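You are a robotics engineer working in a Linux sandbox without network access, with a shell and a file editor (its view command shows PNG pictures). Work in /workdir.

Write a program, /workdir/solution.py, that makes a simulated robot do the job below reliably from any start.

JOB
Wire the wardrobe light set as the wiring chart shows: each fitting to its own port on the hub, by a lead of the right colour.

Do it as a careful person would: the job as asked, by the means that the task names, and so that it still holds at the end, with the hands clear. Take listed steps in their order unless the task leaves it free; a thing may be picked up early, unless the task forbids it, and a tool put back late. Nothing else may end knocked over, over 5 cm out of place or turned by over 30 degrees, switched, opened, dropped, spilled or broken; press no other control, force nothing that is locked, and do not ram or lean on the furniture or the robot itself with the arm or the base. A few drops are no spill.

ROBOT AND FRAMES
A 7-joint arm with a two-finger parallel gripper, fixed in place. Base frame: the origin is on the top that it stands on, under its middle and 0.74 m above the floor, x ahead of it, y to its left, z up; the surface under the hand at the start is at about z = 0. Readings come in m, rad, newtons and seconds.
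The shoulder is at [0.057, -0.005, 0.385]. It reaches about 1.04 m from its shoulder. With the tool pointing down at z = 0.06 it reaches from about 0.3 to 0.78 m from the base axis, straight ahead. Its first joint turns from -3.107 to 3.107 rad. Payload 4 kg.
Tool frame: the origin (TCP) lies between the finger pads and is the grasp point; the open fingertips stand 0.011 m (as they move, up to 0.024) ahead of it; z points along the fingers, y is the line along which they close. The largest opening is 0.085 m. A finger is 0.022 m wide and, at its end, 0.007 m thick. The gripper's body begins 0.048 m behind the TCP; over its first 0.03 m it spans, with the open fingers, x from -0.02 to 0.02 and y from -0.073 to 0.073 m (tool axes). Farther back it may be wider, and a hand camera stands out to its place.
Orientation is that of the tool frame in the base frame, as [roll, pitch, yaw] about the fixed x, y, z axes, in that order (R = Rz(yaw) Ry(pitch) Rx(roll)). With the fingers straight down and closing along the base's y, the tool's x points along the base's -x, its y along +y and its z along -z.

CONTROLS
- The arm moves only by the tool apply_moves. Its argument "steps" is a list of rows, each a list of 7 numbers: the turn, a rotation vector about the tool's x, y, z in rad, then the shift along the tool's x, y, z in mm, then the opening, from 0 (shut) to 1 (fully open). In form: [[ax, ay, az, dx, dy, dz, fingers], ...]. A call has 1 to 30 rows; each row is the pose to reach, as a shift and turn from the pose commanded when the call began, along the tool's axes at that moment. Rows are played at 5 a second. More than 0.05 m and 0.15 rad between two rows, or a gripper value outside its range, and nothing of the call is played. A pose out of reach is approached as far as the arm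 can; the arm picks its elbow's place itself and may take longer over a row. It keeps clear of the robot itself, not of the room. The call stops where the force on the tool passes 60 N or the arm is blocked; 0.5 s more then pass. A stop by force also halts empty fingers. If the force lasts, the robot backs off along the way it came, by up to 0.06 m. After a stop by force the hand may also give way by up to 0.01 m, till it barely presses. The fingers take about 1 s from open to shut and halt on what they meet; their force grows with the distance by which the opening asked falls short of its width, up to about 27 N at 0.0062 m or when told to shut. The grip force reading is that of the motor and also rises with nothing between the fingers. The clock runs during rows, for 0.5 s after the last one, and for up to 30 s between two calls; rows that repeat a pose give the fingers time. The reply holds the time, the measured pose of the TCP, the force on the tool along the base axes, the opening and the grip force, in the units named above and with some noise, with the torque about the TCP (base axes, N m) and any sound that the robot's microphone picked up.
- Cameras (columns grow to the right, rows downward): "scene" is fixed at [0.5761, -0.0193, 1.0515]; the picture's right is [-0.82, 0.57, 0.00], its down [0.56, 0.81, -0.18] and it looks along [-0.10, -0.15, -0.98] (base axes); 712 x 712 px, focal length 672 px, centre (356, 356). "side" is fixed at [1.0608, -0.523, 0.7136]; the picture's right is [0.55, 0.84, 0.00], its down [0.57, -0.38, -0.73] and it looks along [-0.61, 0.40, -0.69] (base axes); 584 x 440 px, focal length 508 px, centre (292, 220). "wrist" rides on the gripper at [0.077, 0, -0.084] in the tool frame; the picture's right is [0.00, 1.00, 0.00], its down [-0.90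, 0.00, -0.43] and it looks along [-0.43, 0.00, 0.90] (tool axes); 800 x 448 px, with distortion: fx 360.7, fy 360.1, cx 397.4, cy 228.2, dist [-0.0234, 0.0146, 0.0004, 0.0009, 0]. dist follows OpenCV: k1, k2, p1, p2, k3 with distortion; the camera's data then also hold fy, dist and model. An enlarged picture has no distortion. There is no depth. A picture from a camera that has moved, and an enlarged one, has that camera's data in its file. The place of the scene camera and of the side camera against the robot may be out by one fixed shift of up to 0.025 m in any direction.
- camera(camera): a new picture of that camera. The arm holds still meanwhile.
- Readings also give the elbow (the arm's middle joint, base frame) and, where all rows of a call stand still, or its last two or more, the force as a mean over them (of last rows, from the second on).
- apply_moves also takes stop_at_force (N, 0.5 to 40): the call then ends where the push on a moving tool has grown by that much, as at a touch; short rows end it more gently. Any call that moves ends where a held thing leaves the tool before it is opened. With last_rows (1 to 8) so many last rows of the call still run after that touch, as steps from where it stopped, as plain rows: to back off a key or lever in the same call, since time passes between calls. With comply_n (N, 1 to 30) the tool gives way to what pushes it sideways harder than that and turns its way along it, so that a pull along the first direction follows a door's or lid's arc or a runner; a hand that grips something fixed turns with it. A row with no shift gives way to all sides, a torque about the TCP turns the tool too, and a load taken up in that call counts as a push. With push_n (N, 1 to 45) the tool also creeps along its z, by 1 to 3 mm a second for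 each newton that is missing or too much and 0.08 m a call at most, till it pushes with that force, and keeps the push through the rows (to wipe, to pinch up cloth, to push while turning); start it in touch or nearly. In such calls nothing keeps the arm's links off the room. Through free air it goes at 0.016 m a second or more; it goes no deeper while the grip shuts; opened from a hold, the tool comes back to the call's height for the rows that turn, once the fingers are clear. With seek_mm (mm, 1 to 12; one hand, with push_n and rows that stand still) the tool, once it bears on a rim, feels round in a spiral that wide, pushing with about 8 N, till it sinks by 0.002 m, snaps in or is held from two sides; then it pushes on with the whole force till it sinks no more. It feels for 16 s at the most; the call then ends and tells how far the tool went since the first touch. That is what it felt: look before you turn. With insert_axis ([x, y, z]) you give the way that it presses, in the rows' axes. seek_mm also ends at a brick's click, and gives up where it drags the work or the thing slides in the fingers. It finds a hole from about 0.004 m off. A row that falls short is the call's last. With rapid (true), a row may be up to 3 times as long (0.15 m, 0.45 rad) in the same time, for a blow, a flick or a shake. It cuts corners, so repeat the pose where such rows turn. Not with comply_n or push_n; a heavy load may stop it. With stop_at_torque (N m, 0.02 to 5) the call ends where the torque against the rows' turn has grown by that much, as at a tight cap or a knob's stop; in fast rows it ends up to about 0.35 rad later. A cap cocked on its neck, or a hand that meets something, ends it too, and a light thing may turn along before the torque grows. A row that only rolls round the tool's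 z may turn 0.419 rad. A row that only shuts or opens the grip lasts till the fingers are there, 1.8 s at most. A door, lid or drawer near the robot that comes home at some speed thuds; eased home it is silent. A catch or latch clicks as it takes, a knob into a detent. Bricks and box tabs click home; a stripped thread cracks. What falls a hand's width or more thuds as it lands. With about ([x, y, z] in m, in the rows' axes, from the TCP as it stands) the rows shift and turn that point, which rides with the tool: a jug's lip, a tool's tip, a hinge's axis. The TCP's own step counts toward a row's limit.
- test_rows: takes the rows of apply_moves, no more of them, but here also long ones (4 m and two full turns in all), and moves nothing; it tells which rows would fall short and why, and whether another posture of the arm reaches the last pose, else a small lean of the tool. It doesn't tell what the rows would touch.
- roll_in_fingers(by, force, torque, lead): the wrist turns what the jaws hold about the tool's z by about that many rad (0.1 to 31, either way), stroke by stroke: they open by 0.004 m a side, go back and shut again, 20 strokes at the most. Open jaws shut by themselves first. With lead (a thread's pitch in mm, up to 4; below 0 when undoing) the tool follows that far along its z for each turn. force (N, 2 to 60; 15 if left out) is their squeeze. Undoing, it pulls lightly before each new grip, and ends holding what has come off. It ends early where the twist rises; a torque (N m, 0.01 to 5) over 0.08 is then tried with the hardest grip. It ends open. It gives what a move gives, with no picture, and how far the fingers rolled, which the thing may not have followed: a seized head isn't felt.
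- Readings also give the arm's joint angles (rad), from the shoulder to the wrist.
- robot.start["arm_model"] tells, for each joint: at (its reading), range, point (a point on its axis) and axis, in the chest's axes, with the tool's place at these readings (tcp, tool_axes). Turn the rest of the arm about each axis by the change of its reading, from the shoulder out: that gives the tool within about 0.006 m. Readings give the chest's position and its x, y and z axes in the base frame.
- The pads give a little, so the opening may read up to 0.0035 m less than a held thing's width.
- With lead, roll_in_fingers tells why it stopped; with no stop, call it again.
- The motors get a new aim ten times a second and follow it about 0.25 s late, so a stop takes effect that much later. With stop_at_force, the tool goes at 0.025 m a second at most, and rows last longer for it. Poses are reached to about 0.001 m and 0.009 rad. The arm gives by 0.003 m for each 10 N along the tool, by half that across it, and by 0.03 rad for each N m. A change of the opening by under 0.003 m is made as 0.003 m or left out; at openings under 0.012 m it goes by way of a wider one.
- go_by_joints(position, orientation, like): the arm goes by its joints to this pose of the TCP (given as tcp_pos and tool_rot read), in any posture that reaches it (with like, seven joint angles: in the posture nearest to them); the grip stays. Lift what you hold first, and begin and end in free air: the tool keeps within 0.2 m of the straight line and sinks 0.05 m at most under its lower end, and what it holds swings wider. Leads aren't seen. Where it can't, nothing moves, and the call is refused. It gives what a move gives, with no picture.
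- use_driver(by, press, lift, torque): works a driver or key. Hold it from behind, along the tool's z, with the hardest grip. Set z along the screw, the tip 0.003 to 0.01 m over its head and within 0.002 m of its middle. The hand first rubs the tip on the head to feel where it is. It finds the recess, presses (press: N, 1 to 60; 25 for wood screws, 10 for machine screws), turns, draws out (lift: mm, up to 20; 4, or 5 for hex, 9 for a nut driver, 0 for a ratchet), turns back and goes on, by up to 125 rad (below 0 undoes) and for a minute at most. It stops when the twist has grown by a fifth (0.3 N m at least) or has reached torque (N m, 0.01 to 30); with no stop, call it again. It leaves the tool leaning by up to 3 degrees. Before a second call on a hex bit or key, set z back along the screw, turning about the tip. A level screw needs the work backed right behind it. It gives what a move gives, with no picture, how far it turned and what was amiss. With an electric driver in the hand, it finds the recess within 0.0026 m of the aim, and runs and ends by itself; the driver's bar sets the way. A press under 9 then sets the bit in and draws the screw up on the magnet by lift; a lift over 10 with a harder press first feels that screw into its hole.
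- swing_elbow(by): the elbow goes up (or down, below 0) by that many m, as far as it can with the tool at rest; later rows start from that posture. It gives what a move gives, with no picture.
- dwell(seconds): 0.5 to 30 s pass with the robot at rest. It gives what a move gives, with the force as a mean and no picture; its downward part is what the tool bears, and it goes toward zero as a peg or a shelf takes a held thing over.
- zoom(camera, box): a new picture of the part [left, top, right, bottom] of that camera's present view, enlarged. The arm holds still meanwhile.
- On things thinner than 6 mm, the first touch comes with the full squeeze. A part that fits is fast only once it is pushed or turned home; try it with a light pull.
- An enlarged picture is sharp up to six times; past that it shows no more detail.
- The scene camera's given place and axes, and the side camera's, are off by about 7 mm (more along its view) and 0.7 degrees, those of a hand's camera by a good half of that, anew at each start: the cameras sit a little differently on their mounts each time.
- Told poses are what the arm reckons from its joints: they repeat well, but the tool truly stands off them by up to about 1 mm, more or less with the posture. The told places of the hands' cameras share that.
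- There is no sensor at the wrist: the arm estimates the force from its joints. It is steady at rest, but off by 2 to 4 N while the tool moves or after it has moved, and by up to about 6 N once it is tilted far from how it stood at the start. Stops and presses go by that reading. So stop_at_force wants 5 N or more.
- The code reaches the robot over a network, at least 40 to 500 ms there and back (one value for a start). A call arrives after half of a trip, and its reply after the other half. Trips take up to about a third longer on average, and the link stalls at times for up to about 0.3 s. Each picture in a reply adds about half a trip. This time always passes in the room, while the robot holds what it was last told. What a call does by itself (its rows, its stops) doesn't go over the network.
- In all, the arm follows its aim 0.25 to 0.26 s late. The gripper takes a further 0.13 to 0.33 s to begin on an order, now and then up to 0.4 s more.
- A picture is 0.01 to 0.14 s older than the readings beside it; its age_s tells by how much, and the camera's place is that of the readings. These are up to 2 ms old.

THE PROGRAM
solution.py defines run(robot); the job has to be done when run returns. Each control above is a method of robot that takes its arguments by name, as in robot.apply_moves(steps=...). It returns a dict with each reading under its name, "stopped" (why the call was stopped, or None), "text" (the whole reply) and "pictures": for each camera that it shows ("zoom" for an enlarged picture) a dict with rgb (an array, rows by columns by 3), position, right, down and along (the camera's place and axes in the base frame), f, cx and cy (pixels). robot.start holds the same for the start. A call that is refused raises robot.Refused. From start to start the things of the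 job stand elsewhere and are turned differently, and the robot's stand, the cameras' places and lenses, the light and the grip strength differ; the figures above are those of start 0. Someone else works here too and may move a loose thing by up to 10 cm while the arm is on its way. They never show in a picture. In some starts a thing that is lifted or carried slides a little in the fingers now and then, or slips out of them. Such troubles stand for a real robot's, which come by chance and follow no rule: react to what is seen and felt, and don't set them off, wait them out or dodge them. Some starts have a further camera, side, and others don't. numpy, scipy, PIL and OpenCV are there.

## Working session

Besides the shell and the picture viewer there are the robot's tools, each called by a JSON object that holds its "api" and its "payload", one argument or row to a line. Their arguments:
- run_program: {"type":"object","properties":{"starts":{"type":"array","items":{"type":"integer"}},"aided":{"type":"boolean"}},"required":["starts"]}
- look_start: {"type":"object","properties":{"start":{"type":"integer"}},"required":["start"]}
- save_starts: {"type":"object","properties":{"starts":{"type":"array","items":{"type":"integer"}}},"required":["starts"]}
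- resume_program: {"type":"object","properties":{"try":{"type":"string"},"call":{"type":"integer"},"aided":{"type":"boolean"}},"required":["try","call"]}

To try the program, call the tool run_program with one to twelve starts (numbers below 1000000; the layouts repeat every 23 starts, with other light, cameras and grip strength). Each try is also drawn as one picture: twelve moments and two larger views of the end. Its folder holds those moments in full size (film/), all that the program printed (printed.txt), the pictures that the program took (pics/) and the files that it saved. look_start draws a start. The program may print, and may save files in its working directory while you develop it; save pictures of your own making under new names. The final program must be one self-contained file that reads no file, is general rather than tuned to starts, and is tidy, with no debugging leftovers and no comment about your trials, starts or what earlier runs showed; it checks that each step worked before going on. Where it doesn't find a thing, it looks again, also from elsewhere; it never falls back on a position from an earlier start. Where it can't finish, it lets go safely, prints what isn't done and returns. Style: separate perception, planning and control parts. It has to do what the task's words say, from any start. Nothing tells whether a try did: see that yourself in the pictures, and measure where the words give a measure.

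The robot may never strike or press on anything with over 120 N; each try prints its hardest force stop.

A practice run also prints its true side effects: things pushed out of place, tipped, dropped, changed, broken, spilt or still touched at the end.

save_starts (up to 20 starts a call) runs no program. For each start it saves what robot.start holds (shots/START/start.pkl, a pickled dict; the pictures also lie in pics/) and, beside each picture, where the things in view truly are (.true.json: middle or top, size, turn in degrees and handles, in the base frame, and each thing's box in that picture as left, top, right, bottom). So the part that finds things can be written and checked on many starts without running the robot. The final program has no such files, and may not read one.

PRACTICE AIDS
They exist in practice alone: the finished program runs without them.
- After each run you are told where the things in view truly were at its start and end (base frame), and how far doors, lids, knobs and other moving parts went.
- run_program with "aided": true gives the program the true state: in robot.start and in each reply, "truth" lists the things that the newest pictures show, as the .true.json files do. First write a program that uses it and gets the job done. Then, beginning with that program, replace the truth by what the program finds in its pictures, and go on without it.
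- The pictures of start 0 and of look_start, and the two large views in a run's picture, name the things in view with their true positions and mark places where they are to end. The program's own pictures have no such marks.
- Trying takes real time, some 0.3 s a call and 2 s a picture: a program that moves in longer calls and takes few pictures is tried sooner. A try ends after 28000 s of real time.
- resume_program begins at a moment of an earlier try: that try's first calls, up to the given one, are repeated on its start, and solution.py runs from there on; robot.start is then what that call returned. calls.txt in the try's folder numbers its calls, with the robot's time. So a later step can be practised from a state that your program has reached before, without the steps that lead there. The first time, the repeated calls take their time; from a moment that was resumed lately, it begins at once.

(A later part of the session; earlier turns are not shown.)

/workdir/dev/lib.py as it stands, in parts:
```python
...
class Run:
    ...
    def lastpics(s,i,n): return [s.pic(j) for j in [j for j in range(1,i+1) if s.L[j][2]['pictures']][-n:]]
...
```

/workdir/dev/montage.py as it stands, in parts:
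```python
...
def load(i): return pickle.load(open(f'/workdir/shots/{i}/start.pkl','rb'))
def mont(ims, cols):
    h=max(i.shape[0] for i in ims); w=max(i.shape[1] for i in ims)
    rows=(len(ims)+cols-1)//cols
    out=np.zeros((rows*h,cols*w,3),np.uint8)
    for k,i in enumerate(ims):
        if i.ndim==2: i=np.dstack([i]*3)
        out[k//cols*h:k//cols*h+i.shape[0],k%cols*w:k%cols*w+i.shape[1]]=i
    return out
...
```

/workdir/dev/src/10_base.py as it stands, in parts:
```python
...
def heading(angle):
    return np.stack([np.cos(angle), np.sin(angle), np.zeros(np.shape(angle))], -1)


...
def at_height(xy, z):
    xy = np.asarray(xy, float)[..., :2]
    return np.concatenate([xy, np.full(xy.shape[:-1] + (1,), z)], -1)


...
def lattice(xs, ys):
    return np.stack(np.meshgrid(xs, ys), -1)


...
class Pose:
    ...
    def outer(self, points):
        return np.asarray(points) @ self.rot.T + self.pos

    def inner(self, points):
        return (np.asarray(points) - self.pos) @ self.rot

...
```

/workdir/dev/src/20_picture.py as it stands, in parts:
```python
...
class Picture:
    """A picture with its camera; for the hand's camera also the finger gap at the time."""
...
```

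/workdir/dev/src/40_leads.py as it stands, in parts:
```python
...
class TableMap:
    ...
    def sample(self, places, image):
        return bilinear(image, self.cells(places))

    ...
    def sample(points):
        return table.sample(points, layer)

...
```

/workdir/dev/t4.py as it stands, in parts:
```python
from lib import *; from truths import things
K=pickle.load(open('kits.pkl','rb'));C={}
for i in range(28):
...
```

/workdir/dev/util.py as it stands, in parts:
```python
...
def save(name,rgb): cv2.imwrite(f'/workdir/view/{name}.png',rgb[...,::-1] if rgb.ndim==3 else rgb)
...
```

```bash
cd /workdir; cat dev/src/90_job.py; cat dev/rec.py dev/tail.py dev/limit.py dev/lib.py
```

```text
# ----------------------------------------------------------------------------
# The job
# ----------------------------------------------------------------------------

class Job:
    """Wires one plug after another, looking at the table afresh before each."""

    PATIENCE = 14
    PLUG_PITCHES = (0.0, 0.12, -0.12, 0.24, -0.24, 0.34, -0.34)
    CORD_PITCHES = (0.0, 0.25, -0.25, 0.5, -0.5, 0.75, -0.75)

    def __init__(self, arm, eye, scout, wires):
        self.arm, self.eye, self.scout, self.kit = arm, eye, scout, scout.kit
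        self.carries = Carries(arm.paths, self.kit)
        self.fitter = Fitter(arm, eye, self.carries)
        # The middle fittings' cords arch over the hub's ports, so they come last.
        self.wires = sorted(wires, key=lambda wire: -abs(PORTS[wire.fitting, 0]))
        self.seated, self.steps, self.failures = {}, Counter(), []
        self.scene = self.hold = self.anchor = self.expected = None
        self.fruitless_views = []

    def open_ports(self, wire):
        return [port for port in (wire.hub, wire.fitting) if port not in self.seated]

    def unfinished(self):
        return [wire for wire in self.wires if self.open_ports(wire)]

    def work(self):
        while wires := [wire for wire in self.unfinished() if self.steps[wire] < self.PATIENCE]:
            wire = min(wires, key=lambda wire: (len(self.open_ports(wire)), self.steps[wire] // 5))
            self.steps[wire] += 1
            try:
                self.advance(wire)
            except Setback as setback:
                print(f"{wire}: {setback}")
                self.recover()

    def look(self, wire):
        """Survey the table, more widely while no lead for the wire shows; returns the holds on such leads."""
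        usual, wide = self.scout.table_places([-0.58, -0.34], [0.6, 0.22]), self.scout.table_places([-0.7, -0.5], [0.71, 0.33])
        areas = [usual, wide]
        if self.anchor is not None:
            mouth = self.carries.mouth(self.anchor)
            areas = [wide[norm(wide - mouth) < LEAD_LENGTH + 0.04]]
            if self.expected is not None:
                areas.insert(0, wide[norm(wide[:, None] - np.linspace(mouth, self.expected, 9)).min(1) < 0.09])
        table, earlier, poses = TableMap(self.kit), self.scene, []
        for places in areas:
            poses += self.scout.survey(table, places, self.fruitless_views)
            self.scene = Scene(table, wire.colour, [port for port, colour in self.seated.items() if colour == wire.colour])
            holds = loose_holds(self.scene) if self.anchor is None else free_end_holds(self.scene, earlier, self.anchor, self.expected)
            if any(hold.piece.is_plug for hold in holds):
                self.fruitless_views = []
                return holds
        self.fruitless_views += poses
        return holds

    def failures_near(self, hold):
        return sum(norm(place - hold.piece.centre) < 0.015 for place in self.failures)

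    def reluctance(self, hold):
        """The cost of a hold: clear plugs near the hub come first, cords and holds that have failed last."""
        by_cord = 0 if hold.piece.is_plug else 3 + 0.2 * self.carries.awkwardness(hold.piece.centre) + 8 * abs(
            hold.ahead - (LEAD_LENGTH / 2 if self.anchor is None else 0))
        return 40 * hold.clutter + norm(hold.piece.centre - self.kit.pos) + 2 * self.failures_near(hold) + by_cord

    def advance(self, wire):
        """Seat the wire's next plug, or else move a lead so that its plug can be taken."""
        port, *later = self.open_ports(wire)
        self.anchor, self.hold = None if later else wire.hub + wire.fitting - port, None
        for hold in sorted(self.look(wire), key=self.reluctance):
            room = self.scene.room_without(hold.cord)
            if not hold.piece.is_plug:
                carries = partial(self.carries.parkings, ahead=hold.ahead, scene=self.scene, room=room, anchor=self.anchor)
            elif later:
                carries = partial(self.carries.loose_carries, port=port, landings=self.carries.landings(room, port, later[0]))
            else:
                carries = partial(self.carries.tethered_carries, port=port, anchor=self.anchor)
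            fetch = self.arm.approach(self.carries.fetches(hold, carries, self.PLUG_PITCHES if hold.piece.is_plug else self.CORD_PITCHES))
            if fetch:
                break
        else:
            raise Setback("no lead for it can be reached")
        self.hold = hold
        self.fitter.take(hold, fetch.choice, fussy=not self.failures_near(hold))
        self.expected = None
        carry = self.arm.carry_out(carries(self.arm.pose, self.fitter.held))
        if not hold.piece.is_plug:
            self.expected = carry.choice
            self.fitter.release()
            return
        roll, self.expected = carry.choice
        mouth = self.fitter.insert(port, roll)
        if not self.fitter.secure(mouth, wire.colour, roll, fetch.choice):
            raise Setback(f"the plug is not home in {PORT_NAMES[port]}")
        self.seated[port] = wire.colour

    def recover(self):
        """After a setback: lay down what is still held, open the fingers and lift the hand."""
        if self.hold:
            self.failures.append(self.hold.piece.centre)
        for step in (self.lay_down, self.fitter.release, partial(self.arm.rise, 0.2)):
            try:
                step()
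            except Setback as setback:
                print(f"while letting go: {setback}")

    def lay_down(self):
        if self.fitter.held and self.arm.gap > 2 * MM:
            self.expected = self.arm.carry_out(self.carries.parkings(
                self.arm.pose, self.fitter.held, self.hold.ahead, self.scene, self.scene.room_without(self.hold.cord), self.anchor)).choice


def run(robot):
    arm = Arm(robot)
    eye = Eye(arm, robot.start)
    scout = Scout(arm, eye)
    try:
        arm.rise(Paths.HIGH)
        arm.set_gap(PLUG_GAP)
        scout.find_kit()
        job = Job(arm, eye, scout, scout.read_wiring())
    except Setback as setback:
        print(f"Not done: nothing is wired, as {setback}.")
        return
    job.work()
    arm.rise(0.25)
    for wire in job.unfinished():
        print(f"Not done: {wire}.")
    if not job.unfinished():
        print("Done: every fitting is wired to its port.")


class _Rec:
    def __init__(s, robot):
        import pickle
        s._r = robot; s.start = robot.start; s.Refused = robot.Refused; s._f = open('rec.pkl', 'wb'); s._n = 0; s.calls = 0
        s._dump('start', {}, robot.start)

    def _dump(s, name, k, r):
        import pickle
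        r = dict(r); r['pictures'] = {c: {a: b for a, b in p.items() if a != 'rgb'} for c, p in r.get('pictures', {}).items()}
        pickle.dump((name, k, r), s._f); s._f.flush()

    def __getattr__(s, name):
        def f(**k):
            r = getattr(s._r, name)(**k); s.calls += 1; s._dump(name, k, r); return r
        return f


# ---- dev only ----
def _instrument(robot):
    import sys, time, pickle, traceback
    log = open('log.txt', 'w', buffering=1); t0 = time.time(); G = globals(); np.set_printoptions(precision=4, suppress=True, linewidth=200)
    dump = open('dump.pkl', 'wb')
    def say(*a): print(f'[{robot.calls} {time.time()-t0:.0f}s]', *a, file=log)
    def keep(name, **k): pickle.dump((name, robot.calls, k), dump); dump.flush()
    def P(p): return None if p is None else (p.colour, p.centre, p.axis, p.is_plug)
    def wrap(owner, name, after):
        f = owner[name] if isinstance(owner, dict) else getattr(owner, name)
        def g(*a, **k):
            try: r = f(*a, **k)
            except Setback as e: say(name, 'SETBACK', e); raise
            try: after(r, *a, **k)
            except Exception: say(traceback.format_exc())
            return r
        owner.__setitem__(name, g) if isinstance(owner, dict) else setattr(owner, name, g)
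    def scene(r, s, table, colour, ports):
        im = np.uint8(np.clip(table.layers @ np.array([[255, 40, 40], [60, 90, 255], [255, 255, 255], [20, 70, 30]]) + 35 * (table.quality > 0)[..., None], 0, 255) * (0.5 + 0.5 * s.top[..., None]))
        for i, c in enumerate(s.loose + list(s.seated.values())):
            cv2.polylines(im, [np.int32(table.cells(c.points)) + (2 if i % 2 else -2)], False, (255, 255, 0) if c.far_plug else (255, 0, 255), 1)
            a, b = np.int32(table.cells(c.plug.at(np.array([0, .04])))); cv2.arrowedLine(im, tuple(map(int, a)), tuple(map(int, b)), (0, 255, 255), 2)
        cv2.imwrite(f'map_{robot.calls:04d}.jpg', im[::-1, :, ::-1])
        keep('scene', colour=colour, ports=ports, n=len(table.cameras))
        say('scene', colour, 'views', len(table.cameras) // 2, [(np.int32(1000 * table.kit.inner(c.plug.centre)[:2]).tolist(), len(c.points) * 4, c.far_plug is not None) for c in s.loose + list(s.seated.values())])
    wrap(Scene, '__init__', scene)
    wrap(G, 'calibrate', lambda r, s, k: (say('calib', len(s), len(s[-1][1]), r[0].pos, r[1] * 1000, '%.2f' % r[2]), keep('calib', kit=(r[0].pos, r[0].rot), error=r[1])))
    wrap(G, 'locate_kit', lambda r, *a: say('kit', r[0].pos, '%.2f' % r[1]))
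    wrap(G, 'locate_chart', lambda r, p, k: (say('chart', k.inner(r[0].pos), '%.2f' % r[1]), keep('chart', chart=(r[0].pos, r[0].rot))))
    wrap(G, 'read_chart', lambda r, *a: say('read', r and ' '.join(f'{w.hub}{w.colour[0]}' for w in r)))
    wrap(G, 'measure_piece', lambda r, p, e: (keep('piece', expected=P(e), got=r and P(r[0])), say('piece', e.colour, e.is_plug, r and ('%s moved %s axis %s clutter %.2f' % (r[0].centre, np.round((r[0].centre - e.centre) * 1000, 1), r[0].axis, r[1])))))
    wrap(G, 'measure_held_plug', lambda r, p, t, h: (keep('held', tool=(t.pos, t.rot), held=P(h), got=P(r)), say('held', np.round(h.centre * 1000, 1), '%.3f' % pitch_of(h), '->', r and '%s %.3f' % (np.round(r.centre * 1000, 1), pitch_of(r)))))
    wrap(G, 'seat_gap', lambda r, p, k, m, c: (keep('gap', mouth=m, colour=c, got=r), say('gap', r if r is None else '%.1f' % (r * 1000))))
    wrap(Fitter, 'line_up', lambda r, s, port, roll: say('line_up', PORT_NAMES[port], 'roll %.2f' % roll, 'hole', np.round((s.kit.inner(r) - PORTS[port]) * 1000, 1)))
    wrap(Fitter, 'take', lambda r, s, h, pitch, **k: say('took', 'pitch', pitch, 'gap', s.arm.gap, np.round(s.held.centre * 1000, 1), 'z', s.arm.pose.pos[2], s.arm.force))
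    wrap(Fitter, 'wiggle', lambda r, s, pose, *a: say('wiggle', r, np.round((s.arm.pose.pos - pose.pos) @ s.kit.rot * 1000, 1), 'F', np.round(s.arm.force @ s.kit.rot, 1)))
    press = Fitter.press
    def pressed(s, *a, **k):
        p0 = s.arm.pose; f = Arm.follow; out = []
        def follow(arm, *b, **c):
            r = f(arm, *b, **c); out.append('%s F%s s%d%s' % (np.round((arm.pose.pos - p0.pos) @ s.kit.rot * 1000, 1).tolist(), np.int32(np.round(arm.force @ s.kit.rot)).tolist(), arm.heard['snap'], ' ' + r if r else '')); return r
        Arm.follow = follow
        try: return press(s, *a, **k)
        finally: Arm.follow = f; say('press', s.arm.gap, ' | '.join(out))
    Fitter.press = pressed
    wrap(Arm, 'change_posture', lambda r, s, p, q: say('posture', r, np.round(q, 2)))
    wrap(Job, 'advance', lambda r, s, w: say('ADVANCED', w, sorted(s.seated), dict(s.arm.heard)))
    return say


_run = run


def run(robot):
    import traceback
    robot = _Rec(robot); say = _instrument(robot)
    try: _run(robot)
    except Exception: say(traceback.format_exc()); print(traceback.format_exc()[-900:])
    say('END')


_recover = Job.recover
def _limited(self):
    _recover(self); self.n = getattr(self, 'n', 0) + 1
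    if self.n >= 4: Job.PATIENCE = 0
Job.recover = _limited
import glob
exec(''.join(open(f).read() for f in sorted(glob.glob('/workdir/dev/src/*.py'))))
from util import *; from montage import load,mont
import time
np.set_printoptions(precision=3,suppress=True,linewidth=170)
class Run:
    def __init__(s,name):
        s.name=name; s.L=loadrec(name); s.D=loaddump(name); c=[k for n,i,k in s.D if n=='calib'][-1]; s.kit=Pose(*c['kit']); s.error=c['error']
    def of(s,name): return [(i,k) for n,i,k in s.D if n==name]
    def state(s,i):
        while 'tcp_pos' not in s.L[i][2]: i-=1
        return s.L[i][2]
    def pose(s,i):
        r=s.state(i); return Pose(np.array(r['tcp_pos']),Rotation.from_euler('xyz',r['tool_rot']).as_matrix())
    def pic(s,i): return Picture(withrgb(dict(list(s.L[i][2]['pictures'].values())[0])),s.state(i)['finger_gap']).remount(s.error)
    def lastpics(s,i,n): return [s.pic(j) for j in [j for j in range(1,i+1) if s.L[j][2]['pictures']][-n:]]
def outlined(p,centre,axis,parts,im=None,col=(255,255,0)):
    im=np.uint8(p.rgb).copy() if im is None else im
    for u,v in p.project(plug_outline(centre,axis,p.camera.pos,parts)[0]): cv2.circle(im,(int(round(u)),int(round(v))),1,col,-1)
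    return im
```

```bash
cd /workdir; ls runs; ls runs/013_start0 | head -50; cat dev/util.py; grep -v "^\[.*\] \(held\|calib\|press\)" runs/013_start0/log.txt | cut -c1-230 | head -120
```

```text
003_start3
004_start0
005_start0
006_start0
007_start0
008_start0
009_start0
010_start0
011_start0
012_start0
012_start1
012_start3
013_start0
calls.txt
dump.pkl
film
film.png
log.txt
map_0032.jpg
map_0066.jpg
map_0107.jpg
map_0144.jpg
map_0188.jpg
map_0219.jpg
map_0262.jpg
map_0288.jpg
map_0317.jpg
map_0360.jpg
map_0390.jpg
map_0434.jpg
map_0463.jpg
map_0510.jpg
map_0547.jpg
map_0572.jpg
map_0591.jpg
map_0603.jpg
map_0615.jpg
map_0628.jpg
pics
printed.txt
rec.pkl
solution.py
import glob,json,cv2,numpy as np,pickle
def loadpic(f):
    p=json.load(open(f[:-4]+'.json'))
    for k in ('position','right','down','along','dist'):
        if k in p: p[k]=np.array(p[k],float)
    p['rgb']=np.ascontiguousarray(cv2.imread(f)[...,::-1]); p['name']=f.split('/')[-1][:-4]
    return p
def loadrun(d): return [loadpic(f) for f in sorted(glob.glob(f'/workdir/runs/{d}*/pics/*.png'))]
def save(name,rgb): cv2.imwrite(f'/workdir/view/{name}.png',rgb[...,::-1] if rgb.ndim==3 else rgb)
def loadrec(d,images=False):
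    d=sorted(glob.glob(f'/workdir/runs/{d}*'))[0]; f=open(d+'/rec.pkl','rb'); L=[]
    while True:
        try: L.append(pickle.load(f))
        except Exception: break
    files=sorted([x for x in glob.glob(d+'/pics/*.png') if '/000_' not in x],key=lambda x:int(x.split('/')[-1].split('_')[0])); i=0
    for name,k,r in L:
        for c,p in r['pictures'].items():
            if name=='start': p['file']=f'{d}/pics/000_{c}.png'
            else: p['file']=files[i] if i<len(files) else None; i+=1
            if images: withrgb(p)
    return L
def withrgb(p):
    p['rgb']=np.ascontiguousarray(cv2.imread(p['file'])[...,::-1]); return p
def loaddump(d):
    f=open(sorted(glob.glob(f'/workdir/runs/{d}*'))[0]+'/dump.pkl','rb'); L=[]
    while True:
        try: L.append(pickle.load(f))
        except Exception: return L
[3 4s] kit [ 0.44  -0.322  0.   ] 0.99
[5 8s] kit [ 0.435 -0.303  0.   ] 0.92
[15 28s] chart [-0.0004  0.1666 -0.    ] 1.00
[15 28s] read 1b 3w 0r 5w 2b 4w
[32 57s] scene white views 5 [([-273, 41], 360, True), ([-316, 28], 360, True), ([418, -7], 356, True), ([382, -33], 356, True), ([233, -61], 356, True), ([192, -51], 360, True)]
[36 62s] piece white True [ 0.2456 -0.2569  0.0069] moved [-1.8 -1.2  1.4] axis [-0.2574 -0.966   0.0244] clutter 0.00
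[43 68s] took pitch 0.0 gap 0.0109 [-2.9  0.  19.4] z 0.0263 [ 0.4 -1.   0.6]
[51 91s] line_up 2 roll 0.00 hole [-0.4  0.3  0.3]
[56 103s] wiggle None [ 0.2  0.9 -1. ] F [ 1.3 -6.9 -2.8]
[63 112s] gap -1.0
[63 112s] ADVANCED HINGE to 2 (white) [4] {'snap': 1}
[66 116s] scene white views 1 [([49, -250], 368, True), ([-276, 43], 348, False), ([336, -291], 52, False), ([336, -328], 52, False), ([52, 5], 368, True)]
[68 121s] posture True [-1.44  0.28 -1.67  1.74  0.28  1.43 -1.17]
[72 125s] piece white True [ 0.3899 -0.0582  0.0061] moved [ 0.5 -1.1  0.6] axis [-0.6119  0.7909 -0.0008] clutter 0.00
[76 129s] took pitch 0.0 gap 0.0109 [-3.2 -0.  19. ] z 0.0251 [0.1 0.6 0.8]
[79 142s] line_up HINGE roll 0.00 hole [-0.7 -0.  -0. ]
[81 149s] wiggle None [-0.1  0.2 -1.6] F [  3.2 -11.1  -4.3]
[88 158s] gap 0.1
[88 158s] ADVANCED HINGE to 2 (white) [4, 11] {'snap': 2}
[107 188s] scene blue views 6 [([-267, -53], 364, True), ([299, 30], 368, True), ([255, 26], 364, True), ([-332, -52], 364, True)]
[113 198s] piece blue True [ 0.1818 -0.3348  0.0068] moved [-1.   0.1  1.3] axis [ 0.0435 -0.9971 -0.063 ] clutter 0.01
[120 213s] took pitch -0.12 gap 0.0109 [-3.5  0.  20.4] z 0.027 [ 1.8 -0.3  0.2]
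[128 238s] line_up A roll 0.00 hole [-0.3  0.2  0.2]
[133 250s] wiggle None [-0.6 -0.  -1.1] F [ 1.3 -9.8 -1.8]
[141 262s] gap 1.6
[141 262s] ADVANCED LEFT DOOR to A (blue) [1, 4, 11] {'snap': 2}
[144 266s] scene blue views 1 [([57, -300], 380, True), ([-46, -1], 380, True)]
[146 275s] posture True [-1.06  0.69 -2.01  1.78 -2.52 -1.68  1.44]
[150 279s] piece blue True [ 0.3826 -0.0095  0.0052] moved [ 0.7 -1.6 -0.3] axis [-0.7466  0.6652  0.0104] clutter 0.00
[157 284s] took pitch 0.0 gap 0.0109 [-3.2  0.  18.9] z 0.0241 [-0.1  0.5  1.4]
[160 305s] line_up LEFT DOOR roll -0.08 hole [-0.1  0.3  0.3]
[165 318s] wiggle None [-0.5 -0.3 -2.7] F [-1.1 -8.  -2.7]
[173 329s] gap -1.8
[173 329s] ADVANCED LEFT DOOR to A (blue) [1, 4, 6, 11] {'snap': 3}
[188 354s] scene blue views 5 [([-266, -49], 368, True), ([-331, -52], 372, True), ([-52, -2], 360, True), ([-222, 89], 356, True)]
[193 361s] piece blue True [ 0.7698 -0.2542  0.0048] moved [ 0.2  0.4 -0.7] axis [ 0.0964 -0.9945 -0.0419] clutter 0.00
[200 366s] took pitch -0.34 gap 0.0109 [-2.6  0.  23.3] z 0.0263 [-1.3 -0.1  1. ]
[203 383s] line_up B roll 0.00 hole [0.1 0.2 0.4]
[208 395s] wiggle None [-0.5  0.7  0.2] F [-2.2 -6.1 -1.9]
[216 407s] gap 1.5
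[216 407s] ADVANCED RIGHT DOOR to B (blue) [1, 2, 4, 6, 11] {'snap': 3}
[219 412s] scene blue views 1 [([41, -322], 372, True), ([-59, -4], 116, False), ([-276, 116], 4, False), ([-23, -4], 372, True)]
[221 420s] posture True [-1.1   0.3  -1.58  1.71  0.3   1.44 -1.48]
[225 424s] piece blue True [0.3978 0.0128 0.0054] moved [ 0.9 -1.1 -0.1] axis [-0.5709  0.8208  0.0209] clutter 0.00
[229 428s] took pitch 0.0 gap 0.0109 [-3.  -0.  18.8] z 0.0241 [-0.5 -0.9  0. ]
[232 444s] line_up RIGHT DOOR roll 0.00 hole [-0.6 -0.  -0. ]
[236 453s] wiggle None [-0.1  2.  -1.6] F [-1.3 -6.  -1.6]
[241 458s] gap -1.3
[241 458s] ADVANCED RIGHT DOOR to B (blue) [1, 2, 4, 6, 10, 11] {'snap': 4}
[262 492s] scene white views 6 [([-274, 41], 364, True), ([-317, 29], 364, True), ([418, -8], 360, True), ([382, -32], 360, True), ([40, -5], 360, True), ([198, 82], 360, True)]
[268 501s] piece white True [ 0.7119 -0.3484  0.0049] moved [-1.1  0.8 -0.6] axis [ 0.2872 -0.9571 -0.0393] clutter 0.00
[272 509s] take SETBACK the fingers met something on the way down
[272 509s] advance SETBACK the fingers met something on the way down
[288 535s] scene white views 4 [([417, -7], 356, True), ([-274, 43], 368, True), ([-316, 29], 368, True), ([381, -34], 356, True), ([336, -288], 56, False), ([336, -328], 204, False), ([55, -2], 336, False), ([269, 122], 4, False)
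[293 542s] piece white True [ 0.7537 -0.3359  0.0056] moved [-0.6  0.7  0.1] axis [ 0.2899 -0.9564 -0.0344] clutter 0.00
[300 547s] took pitch -0.24 gap 0.0109 [-3.3  0.  21.9] z 0.0263 [1.4 0.4 0.1]
[303 565s] line_up 1 roll 0.00 hole [-0.2  0.1  0.1]
[308 580s] wiggle None [-0.3  0.5 -0.4] F [-1.7 -8.  -0.4]
[314 588s] gap -1.3
[314 588s] ADVANCED SPOT to 1 (white) [1, 2, 3, 4, 6, 10, 11] {'snap': 5}
[317 593s] scene white views 1 [([123, -312], 372, True), ([336, -291], 48, False), ([336, -326], 48, False), ([61, -1], 212, False), ([291, 128], 4, False), ([25, -1], 372, True)]
[319 600s] posture True [-1.07  0.68 -2.1   1.84 -2.56 -1.67  1.3 ]
[323 603s] piece white True [0.3178 0.0021 0.0064] moved [ 1.7 -1.9  0.9] axis [-0.7047  0.7094  0.0131] clutter 0.00
[330 608s] took pitch 0.0 gap 0.0109 [-2.3 -0.  18.9] z 0.0252 [-0.3 -0.2 -0.6]
[333 629s] line_up SPOT roll 0.00 hole [-0.2  0.2  0.3]
[338 641s] wiggle None [ 0.2 -0.2 -1.4] F [-0.2 -7.1 -0.1]
[345 652s] gap -1.5
[345 652s] ADVANCED SPOT to 1 (white) [1, 2, 3, 4, 6, 7, 10, 11] {'snap': 6}
[360 677s] scene white views 5 [([382, -34], 356, True), ([418, -8], 356, True), ([-123, 73], 344, True), ([246, 74], 348, True), ([55, -2], 348, True), ([247, 93], 364, True), ([19, -2], 352, True), ([-123, 90], 356, True)]
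[361 686s] posture True [-2.56  0.7  -1.93  1.72  0.66  1.69  2.83]
[365 690s] piece white True [ 0.0552 -0.2748  0.0065] moved [-1.5 -0.5  1. ] axis [ 0.5762 -0.817   0.0213] clutter 0.00
[372 695s] took pitch 0.0 gap 0.0109 [-3.  -0.  18.8] z 0.0253 [ 0.3 -0.6 -0.5]
[375 717s] line_up 3 roll 0.00 hole [-0.3  0.  -0. ]
[380 730s] wiggle None [ 0.   0.3 -0.9] F [ 1.1 -8.3  0.4]
[387 741s] gap -2.0
[387 741s] ADVANCED DRAWER to 3 (white) [1, 2, 3, 4, 5, 6, 7, 10, 11] {'snap': 7}
[390 746s] scene white views 1 [([108, -230], 368, True), ([43, -9], 380, True), ([240, 105], 380, True), ([7, -9], 316, True), ([-193, 104], 4, False), ([80, -9], 368, True)]
[395 754s] piece white True [ 0.3296 -0.0795  0.0061] moved [-0.  -0.7  0.6] axis [-0.9082  0.4183 -0.017 ] clutter 0.00
[402 759s] took pitch -0.12 gap 0.0109 [-3.7 -0.  20.1] z 0.0257 [0.2 0.4 1.2]
[405 772s] line_up DRAWER roll 0.00 hole [-0.2  0.1  0.1]
[410 787s] wiggle None [-0.1 -0.1 -0.8] F [  1.  -10.6   1.3]
[417 797s] gap -1.3
[417 797s] ADVANCED DRAWER to 3 (white) [1, 2, 3, 4, 5, 6, 7, 9, 10, 11] {'snap': 8}
[434 824s] scene red views 5 [([-143, -85], 368, True), ([-103, -68], 368, True)]
[439 831s] piece red True [ 0.5433 -0.2409  0.0041] moved [ 1.8 -1.7 -1.4] axis [ 0.4489 -0.8935 -0.0063] clutter 0.00
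[446 843s] took pitch 0.0 gap 0.0109 [-3.3 -0.  19.3] z 0.0235 [0.8 0.2 0.4]
[447 853s] advance SETBACK the hand did not arrive (stopped in row 8: the held thing left the tool; the commanded pose is now the measured one)
[463 879s] scene red views 4 [([-246, -89], 196, False), ([-220, -96], 28, False)]
[467 887s] piece red True [ 0.683 -0.219  0.007] moved [-1.  -0.9  1.5] axis [ 0.9993  0.0217 -0.0308] clutter 0.01
[474 895s] took pitch 0.12 gap 0.0113 [-3.9  0.  19.8] z 0.0272 [ 0.4 -1.7  1.7]
[481 936s] line_up IN roll 0.00 hole [-0.5  0.5  0.4]
[486 950s] wiggle None [-0.9 -2.9 -0.2] F [ -0.5 -11.4   1.6]
[488 954s] line_up SETBACK the plug sits too badly in the fingers
[488 954s] advance SETBACK the plug sits too badly in the fingers
[510 990s] scene red views 6 [([-164, -248], 384, False)]
[515 997s] piece red True [ 0.6043 -0.0591  0.0063] moved [0.7 0.3 0.8] axis [-0.639   0.7606 -0.1149] clutter 0.00
[521 1002s] took pitch 0.0 gap 0.0109 [-2.6  0.  19.6] z 0.0261 [ 0.7 -0.6  1.5]
[530 1040s] line_up IN roll 0.00 hole [-0.3  0.4  0.3]
[533 1048s] wiggle None [-0.2  0.3 -1.6] F [ 0.9 -9.9 -0. ]
[541 1059s] gap -1.3
[541 1059s] ADVANCED DRIVER to IN (red) [0, 1, 2, 3, 4, 5, 6, 7, 9, 10, 11] {'snap': 9, 'thud': 2}
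[547 1067s] scene red views 2 [([26, -264], 220, False), ([-83, 2], 140, False)]
[551 1072s] piece red True [ 0.4156 -0.0462  0.0072] moved [ 2.3 -1.7  1.7] axis [-0.8449  0.5274 -0.0893] clutter 0.00
[556 1076s] took pitch 0.0 gap 0.0109 [-3.6 -0.  19. ] z 0.0264 [ 0.6 -0.6  0.1]
[556 1076s] advance SETBACK the arm has no way on from here
[572 1097s] scene red views 4 [([23, -264], 312, False), ([-85, -10], 308, False)]
[577 1103s] piece red False [ 0.4482 -0.0633  0.0115] moved [-0.2 -2.5  9.5] axis [-0.8949  0.4464  0.    ] clutter 0.00
[582 1109s] took pitch 0.0 gap 0.0027 [-0.3  0.  21. ] z 0.0325 [ 0.7  0.4 -0.6]
[585 1124s] ADVANCED DRIVER to IN (red) [0, 1, 2, 3, 4, 5, 6, 7, 9, 10, 11] {'snap': 9, 'thud': 2}
[591 1138s] scene red views 2 [([-71, -240], 368, True), ([-96, -9], 76, False)]
[595 1144s] piece red True [ 0.5136 -0.0668  0.0102] moved [2.6 1.  4.7] axis [-0.8008  0.4475 -0.3981] clutter 0.00
[595 1144s] take SETBACK the arm has no way on from here
[595 1144s] advance SETBACK the arm has no way on from here
[603 1153s] scene red views 2 [([-73, -243], 356, True), ([-79, -6], 356, True)]
[607 1158s] piece red True [ 0.5137 -0.0667  0.0108] moved [ 1.3 -2.   5.3] axis [-0.7992  0.4464 -0.4024] clutter 0.00
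[607 1158s] take SETBACK the arm has no way on from here
[607 1158s] advance SETBACK the arm has no way on from here
[615 1167s] scene red views 2 [([-73, -243], 356, True), ([-79, -6], 356, True)]
[619 1172s] piece red False [ 0.5549 -0.0874  0.027 ] moved [ 0.2 -4.5 25. ] axis [-0.85    0.4907 -0.1915] clutter 0.00
[622 1176s] took pitch 0.0 gap 0.0027 [-0.9 -0.  20.8] z 0.0476 [1.2 1.3 1.1]
```

View /workdir/runs/013_start0/film.png

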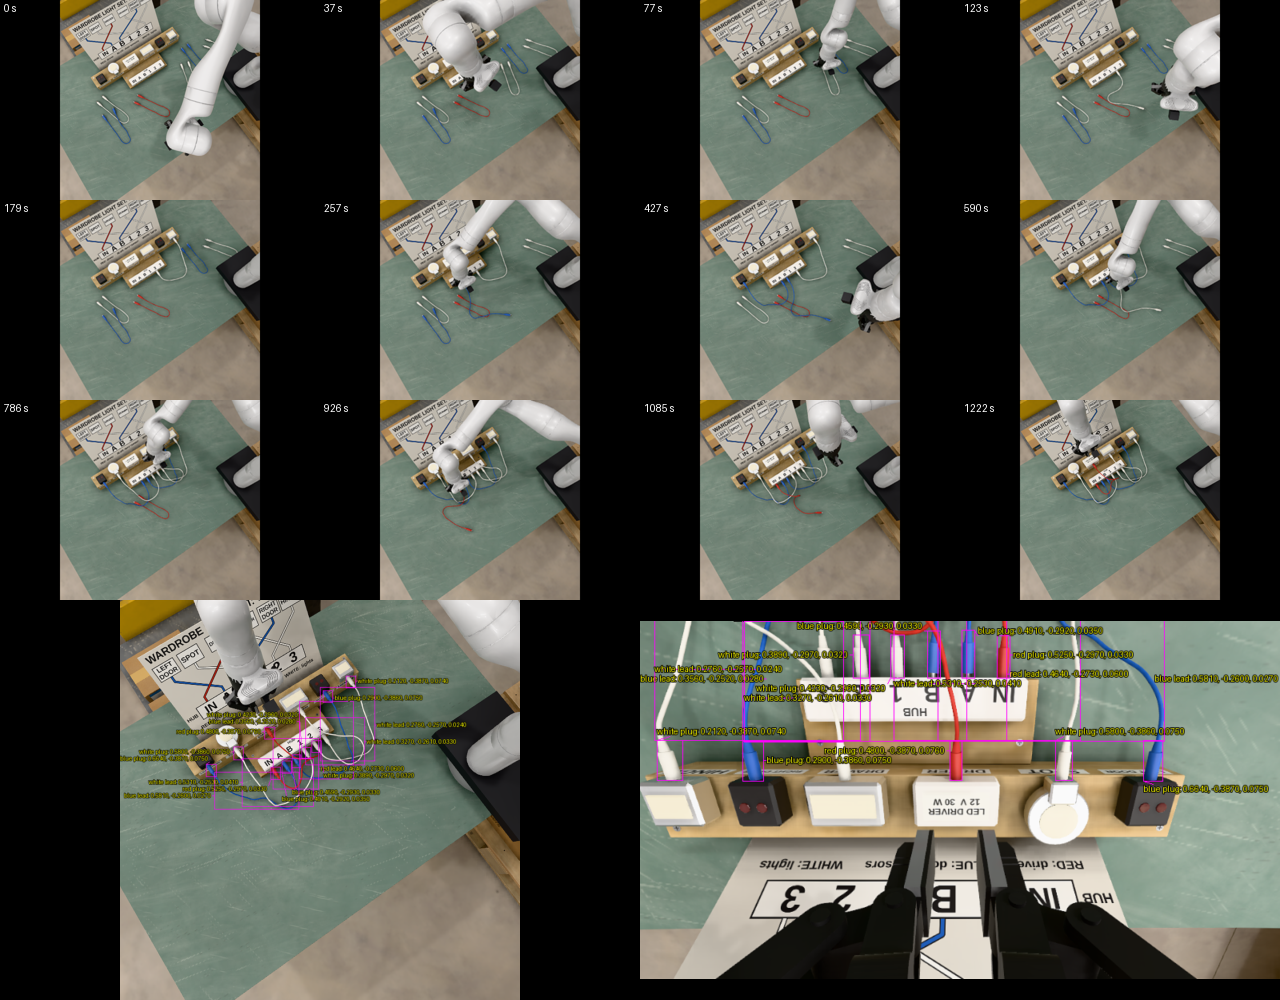

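View /workdir/runs/013_start0/map_0032.jpg

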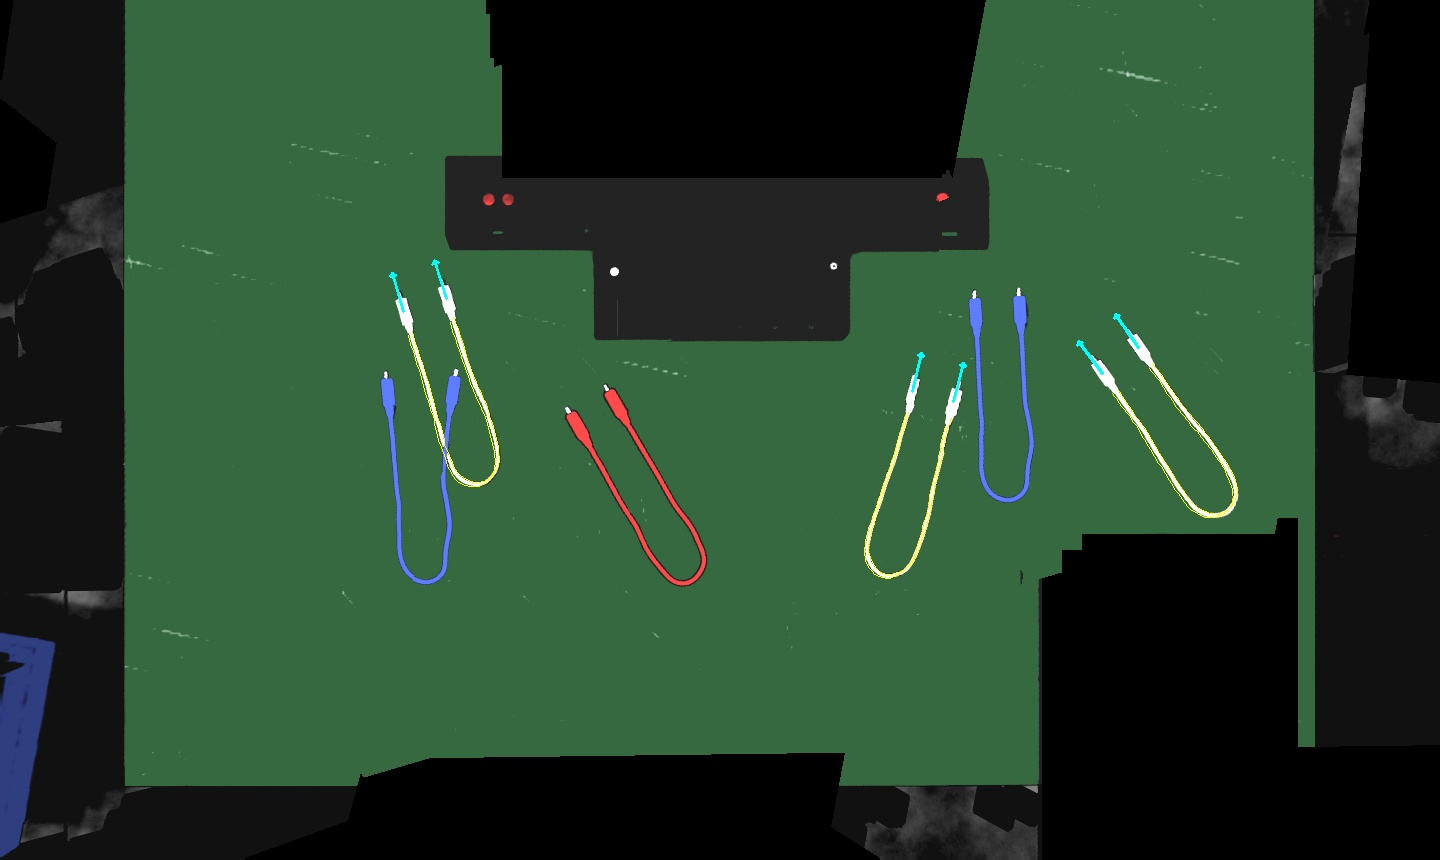

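```bash
cd /workdir; grep "press\|held" runs/013_start0/log.txt | cut -c1-420 | head -40
```

```text
[46 84s] held [-2.9  0.  19.4] 0.007 -> [-4.8 -0.2 21.8] 0.036
[51 91s] held [-4.8 -0.2 21.8] 0.036 -> [-5.5 -0.6 23. ] 0.045
[60 109s] press 0.0109 [-0.2, 1.0, -0.1] F[2, -12, 1] s0 | [-0.4, 4.1, 0.1] F[1, -13, 0] s0 | [-0.4, 5.4, -0.5] F[1, -20, 1] s1 | [-0.4, 5.4, -0.6] F[1, -1, 0] s1
[79 142s] held [-3.2 -0.  19. ] -0.004 -> [-4.4 -0.5 22.5] 0.047
[85 155s] press 0.0109 [0.1, 1.4, -0.4] F[3, -14, 0] s1 | [-0.1, 2.4, -0.1] F[3, -19, 0] s1 | [0.0, 6.6, -0.5] F[3, -19, 0] s2 | [0.0, 6.6, -0.5] F[0, -2, 0] s2
[123 231s] held [-3.5  0.  20.4] -0.117 -> [-6.6 -0.4 24.4] -0.011
[128 238s] held [-6.6 -0.4 24.4] -0.011 -> [-6.4 -0.2 25.1] 0.009
[138 259s] press 0.0109 [0.4, 2.1, -0.7] F[2, -12, -1] s2 | [0.2, 3.0, -0.3] F[2, -18, 0] s2 | [0.3, 3.7, -0.5] F[3, -23, 1] s2 | [0.3, 5.5, -0.3] F[2, -24, -1] s2 | [0.4, 5.5, -0.3] F[-1, 1, 0] s2
[160 305s] held [-3.2  0.  18.9] -0.008 -> [-4.5 -0.6 22.7] 0.035
[170 327s] press 0.0109 [0.4, 2.1, -1.0] F[1, -12, -1] s2 | [0.3, 2.9, -0.9] F[1, -17, -2] s2 | [0.2, 3.7, -1.1] F[2, -21, -2] s2 | [0.0, 7.5, -1.2] F[5, -23, -3] s3 | [0.0, 7.5, -1.3] F[1, 0, -1] s3
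[203 383s] held [-2.6  0.  23.3] -0.339 -> [-4.9 -0.4 26.1] -0.275
[213 404s] press 0.0109 [0.3, 1.3, 1.2] F[-1, -12, -1] s3 | [0.0, 2.6, 0.8] F[0, -16, 3] s3 | [0.2, 3.5, 0.7] F[0, -20, 3] s3 | [-0.1, 6.8, 0.8] F[-1, -21, 2] s3 | [-0.3, 6.9, 0.8] F[2, -1, 0] s3
[232 444s] held [-3.  -0.  18.8] -0.005 -> [-3.8 -0.2 20.4] 0.023
[238 456s] press 0.0109 [-0.1, 4.4, -0.2] F[-2, -8, 0] s4 | [-0.2, 4.5, -0.2] F[0, 0, 0] s4
[303 565s] held [-3.3  0.  21.9] -0.240 -> [-5.1 -0.1 24.2] -0.177
[311 586s] press 0.0109 [0.1, 1.2, 0.2] F[-1, -13, 1] s4 | [-0.3, 5.4, 0.0] F[-3, -14, -1] s5 | [-0.4, 5.5, 0.0] F[0, -1, -1] s5
[333 629s] held [-2.3 -0.  18.9] -0.005 -> [-2.8 -0.5 21.7] 0.034
[342 649s] press 0.0109 [-0.1, 1.0, -0.1] F[1, -13, 2] s5 | [0.2, 1.8, -0.1] F[2, -18, 2] s5 | [0.1, 5.1, -0.2] F[1, -18, 0] s6 | [0.2, 6.3, -0.4] F[-1, 3, 0] s6
[375 717s] held [-3.  -0.  18.8] 0.007 -> [-4.9 -0.7 21.3] 0.046
[384 738s] press 0.0109 [-0.3, 1.2, 0.0] F[1, -12, 1] s6 | [0.0, 4.4, -0.1] F[1, -14, 2] s6 | [0.0, 6.1, 0.1] F[0, -21, 0] s7 | [-0.1, 6.0, 0.0] F[0, -1, -1] s7
[405 772s] held [-3.7 -0.  20.1] -0.126 -> [-3.8 -0.7 21.6] -0.087
[414 794s] press 0.0109 [-0.1, 0.8, 0.2] F[0, -14, 1] s7 | [-0.1, 1.6, 0.0] F[0, -19, 4] s7 | [0.0, 5.0, 0.1] F[-1, -17, 1] s8 | [-0.4, 5.8, -0.1] F[0, 2, 1] s8
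[447 853s] advance SETBACK the hand did not arrive (stopped in row 8: the held thing left the tool; the commanded pose is now the measured one)
[479 932s] held [-3.9  0.  19.8] 0.119 -> [-4.4  0.  21.7] 0.246
[481 936s] held [-4.4  0.  21.7] 0.246 -> [-6.6 -0.2 23.8] 0.376
[488 954s] held [-6.6 -0.2 23.8] 0.376 -> [-4.5 -0.4 22. ] 0.494
[525 1033s] held [-2.6  0.  19.6] -0.000 -> [-4.  -0.4 22.6] 0.091
[530 1040s] held [-4.  -0.4 22.6] 0.091 -> [-4.1 -0.7 23. ] 0.101
[538 1057s] press 0.0109 [0.1, 1.4, -0.1] F[2, -15, 1] s8 | [-0.3, 2.4, -0.3] F[4, -20, 1] s8 | [0.0, 3.9, -0.3] F[3, -23, 2] s8 | [0.0, 6.5, -0.4] F[3, -26, 1] s9 | [0.0, 6.5, -0.4] F[2, -3, -1] s9
[642 1224s] held [-3.8 -0.  18.5] 0.001 -> [-5.1 -0.5 21.2] 0.071
[648 1238s] press 0.0109 [0.3, 2.0, -0.5] F[1, -14, -2] s9 | [0.0, 3.3, -0.7] F[3, -21, 2] s9 | [0.1, 7.3, -0.6] F[2, -21, 1] s10 | [0.0, 7.3, -0.6] F[0, -2, 1] s10
```

```bash
cd /workdir/dev; cat montage.py | head -30; cat > t6.py <<'E'
from lib import *
kits=pickle.load(open('kits.pkl','rb'))
print(type(kits), list(kits.items())[0] if isinstance(kits,dict) else kits[0])
ims=[]
for i in range(23):
    s=load(i); k=kits[i]; kit=Pose(*k[:2]) if not isinstance(k,Pose) else k
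    g=kit.outer(at_height(lattice(np.arange(-.62,.62,.0033),np.arange(.2,-.47,-.0033)),0.003))
    p=Picture(s['pictures']['scene']); im=p.sample(g)
    if 'side' in s['pictures']:
        q=Picture(s['pictures']['side']).sample(g); m=im.sum(-1)==0; im[m]=q[m]
    im=np.uint8(im).copy()
    def px(P): 
        u=kit.inner(P); return np.int32(np.stack([(u[...,0]+.62)/.0033,(.2-u[...,1])/.0033],-1))
    for r in (.3,.7): cv2.polylines(im,[px(np.array([.057,0,0])+r*heading(np.linspace(0,6.3,80)))],False,(255,255,0),1)
    cv2.putText(im,str(i),(3,18),0,.6,(255,0,255),2); ims.append(im)
ims.append(ims[0]*0)
save('lay',np.vstack([np.hstack(ims[k:k+4]) for k in range(0,24,4)]))
E
python t6.py
```

```text
import pickle, numpy as np, cv2, sys
def load(i): return pickle.load(open(f'/workdir/shots/{i}/start.pkl','rb'))
def mont(ims, cols):
    h=max(i.shape[0] for i in ims); w=max(i.shape[1] for i in ims)
    rows=(len(ims)+cols-1)//cols
    out=np.zeros((rows*h,cols*w,3),np.uint8)
    for k,i in enumerate(ims):
        if i.ndim==2: i=np.dstack([i]*3)
        out[k//cols*h:k//cols*h+i.shape[0],k%cols*w:k%cols*w+i.shape[1]]=i
    return out
if __name__=='__main__':
    for g in range(0,28,4):
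        ims=[]
        for i in range(g,g+4):
            im=np.ascontiguousarray(load(i)['pictures']['scene']['rgb'][...,::-1])
            cv2.putText(im,str(i),(10,30),0,1,(0,255,255),2); ims.append(im)
        cv2.imwrite(f'/workdir/view/m{g//4}.png',mont(ims,2))
<class 'dict'> (0, (array([ 0.438, -0.324,  0.   ]), array([[-1.   , -0.022,  0.   ],
       [ 0.022, -1.   ,  0.   ],
       [ 0.   ,  0.   ,  1.   ]])))
```

View /workdir/view/lay.png

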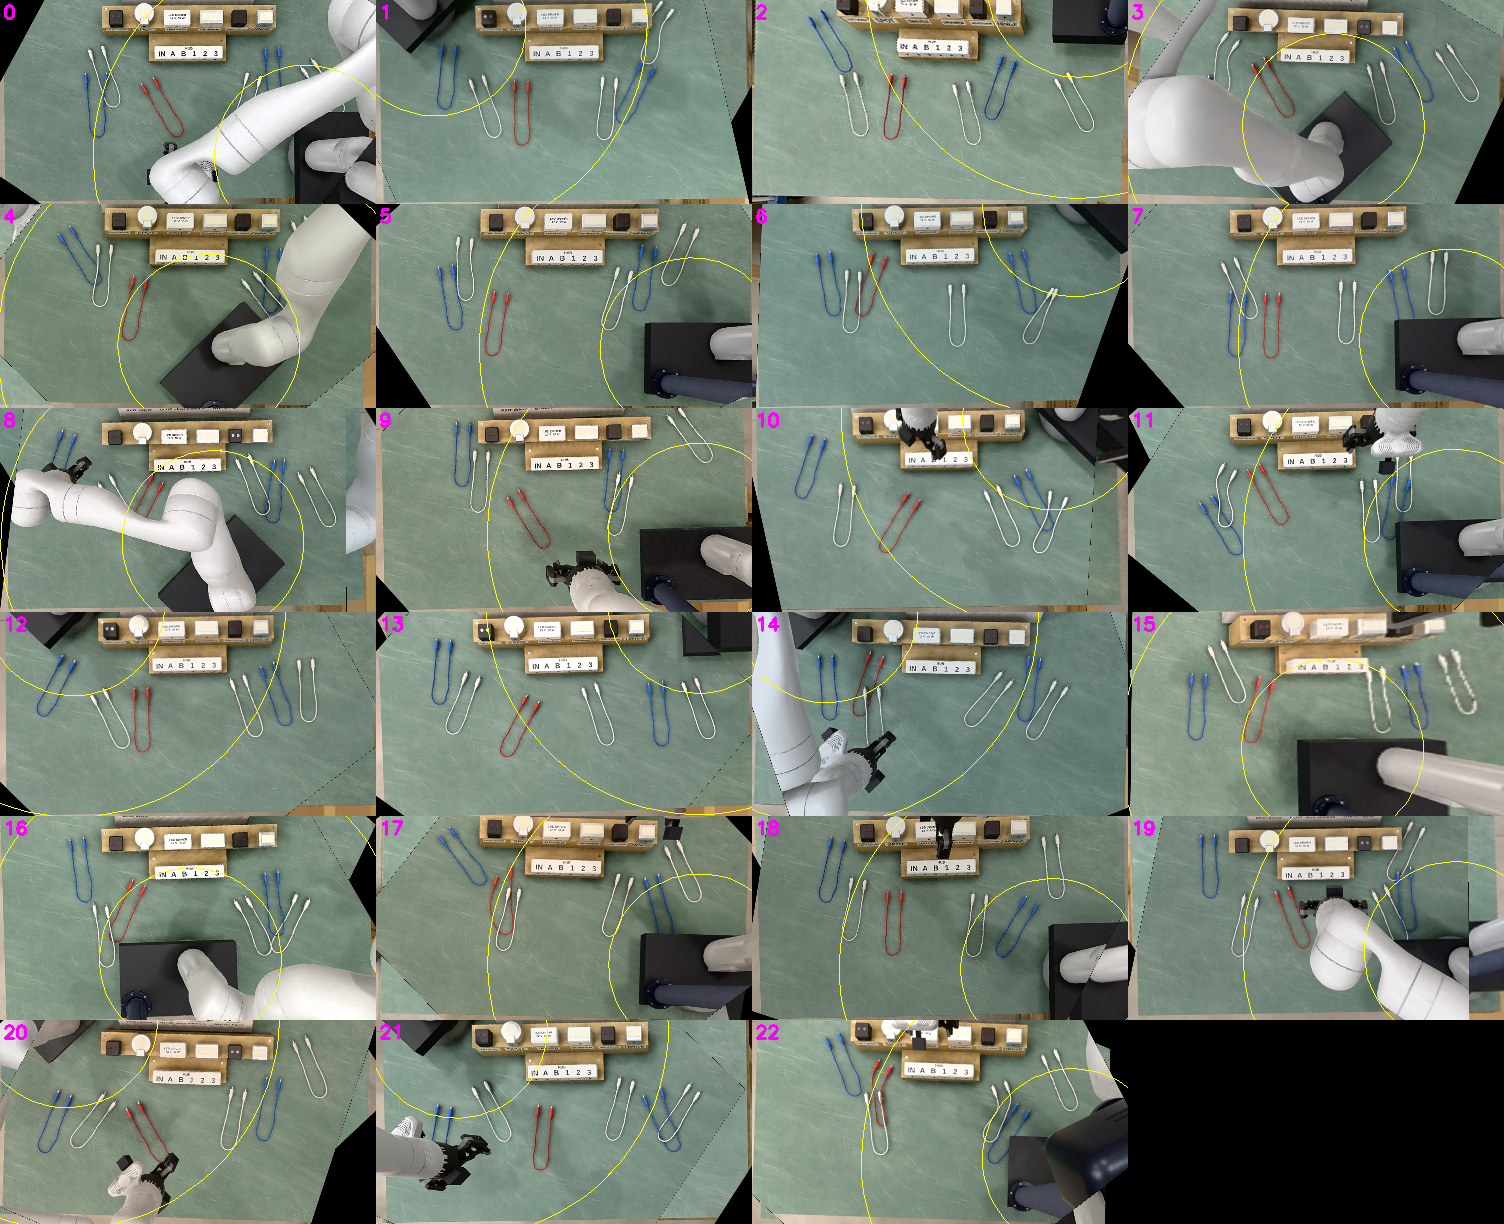

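```bash
cd /workdir/dev; cat > t7.py <<'E'
from lib import *
R=Run('013')
ims=[]
for i in (439,595):
    ims+=[cv2.resize(np.uint8(p.rgb),None,fx=.55,fy=.55,interpolation=cv2.INTER_AREA) for p in R.lastpics(i,2)]
ims+=[cv2.resize(np.uint8(R.lastpics(i,1)[0].rgb),None,fx=.55,fy=.55,interpolation=cv2.INTER_AREA) for i in (128,141,488,541)]
print(ims[0].shape)
save('a',mont(ims,2))
m=[cv2.imread(f'../runs/013_start0/map_{n:04d}.jpg')[130:760,330:1100,::-1] for n in (434,547)]
save('b',mont(m,2))
E
python t7.py
```

```text
(246, 440, 3)
```

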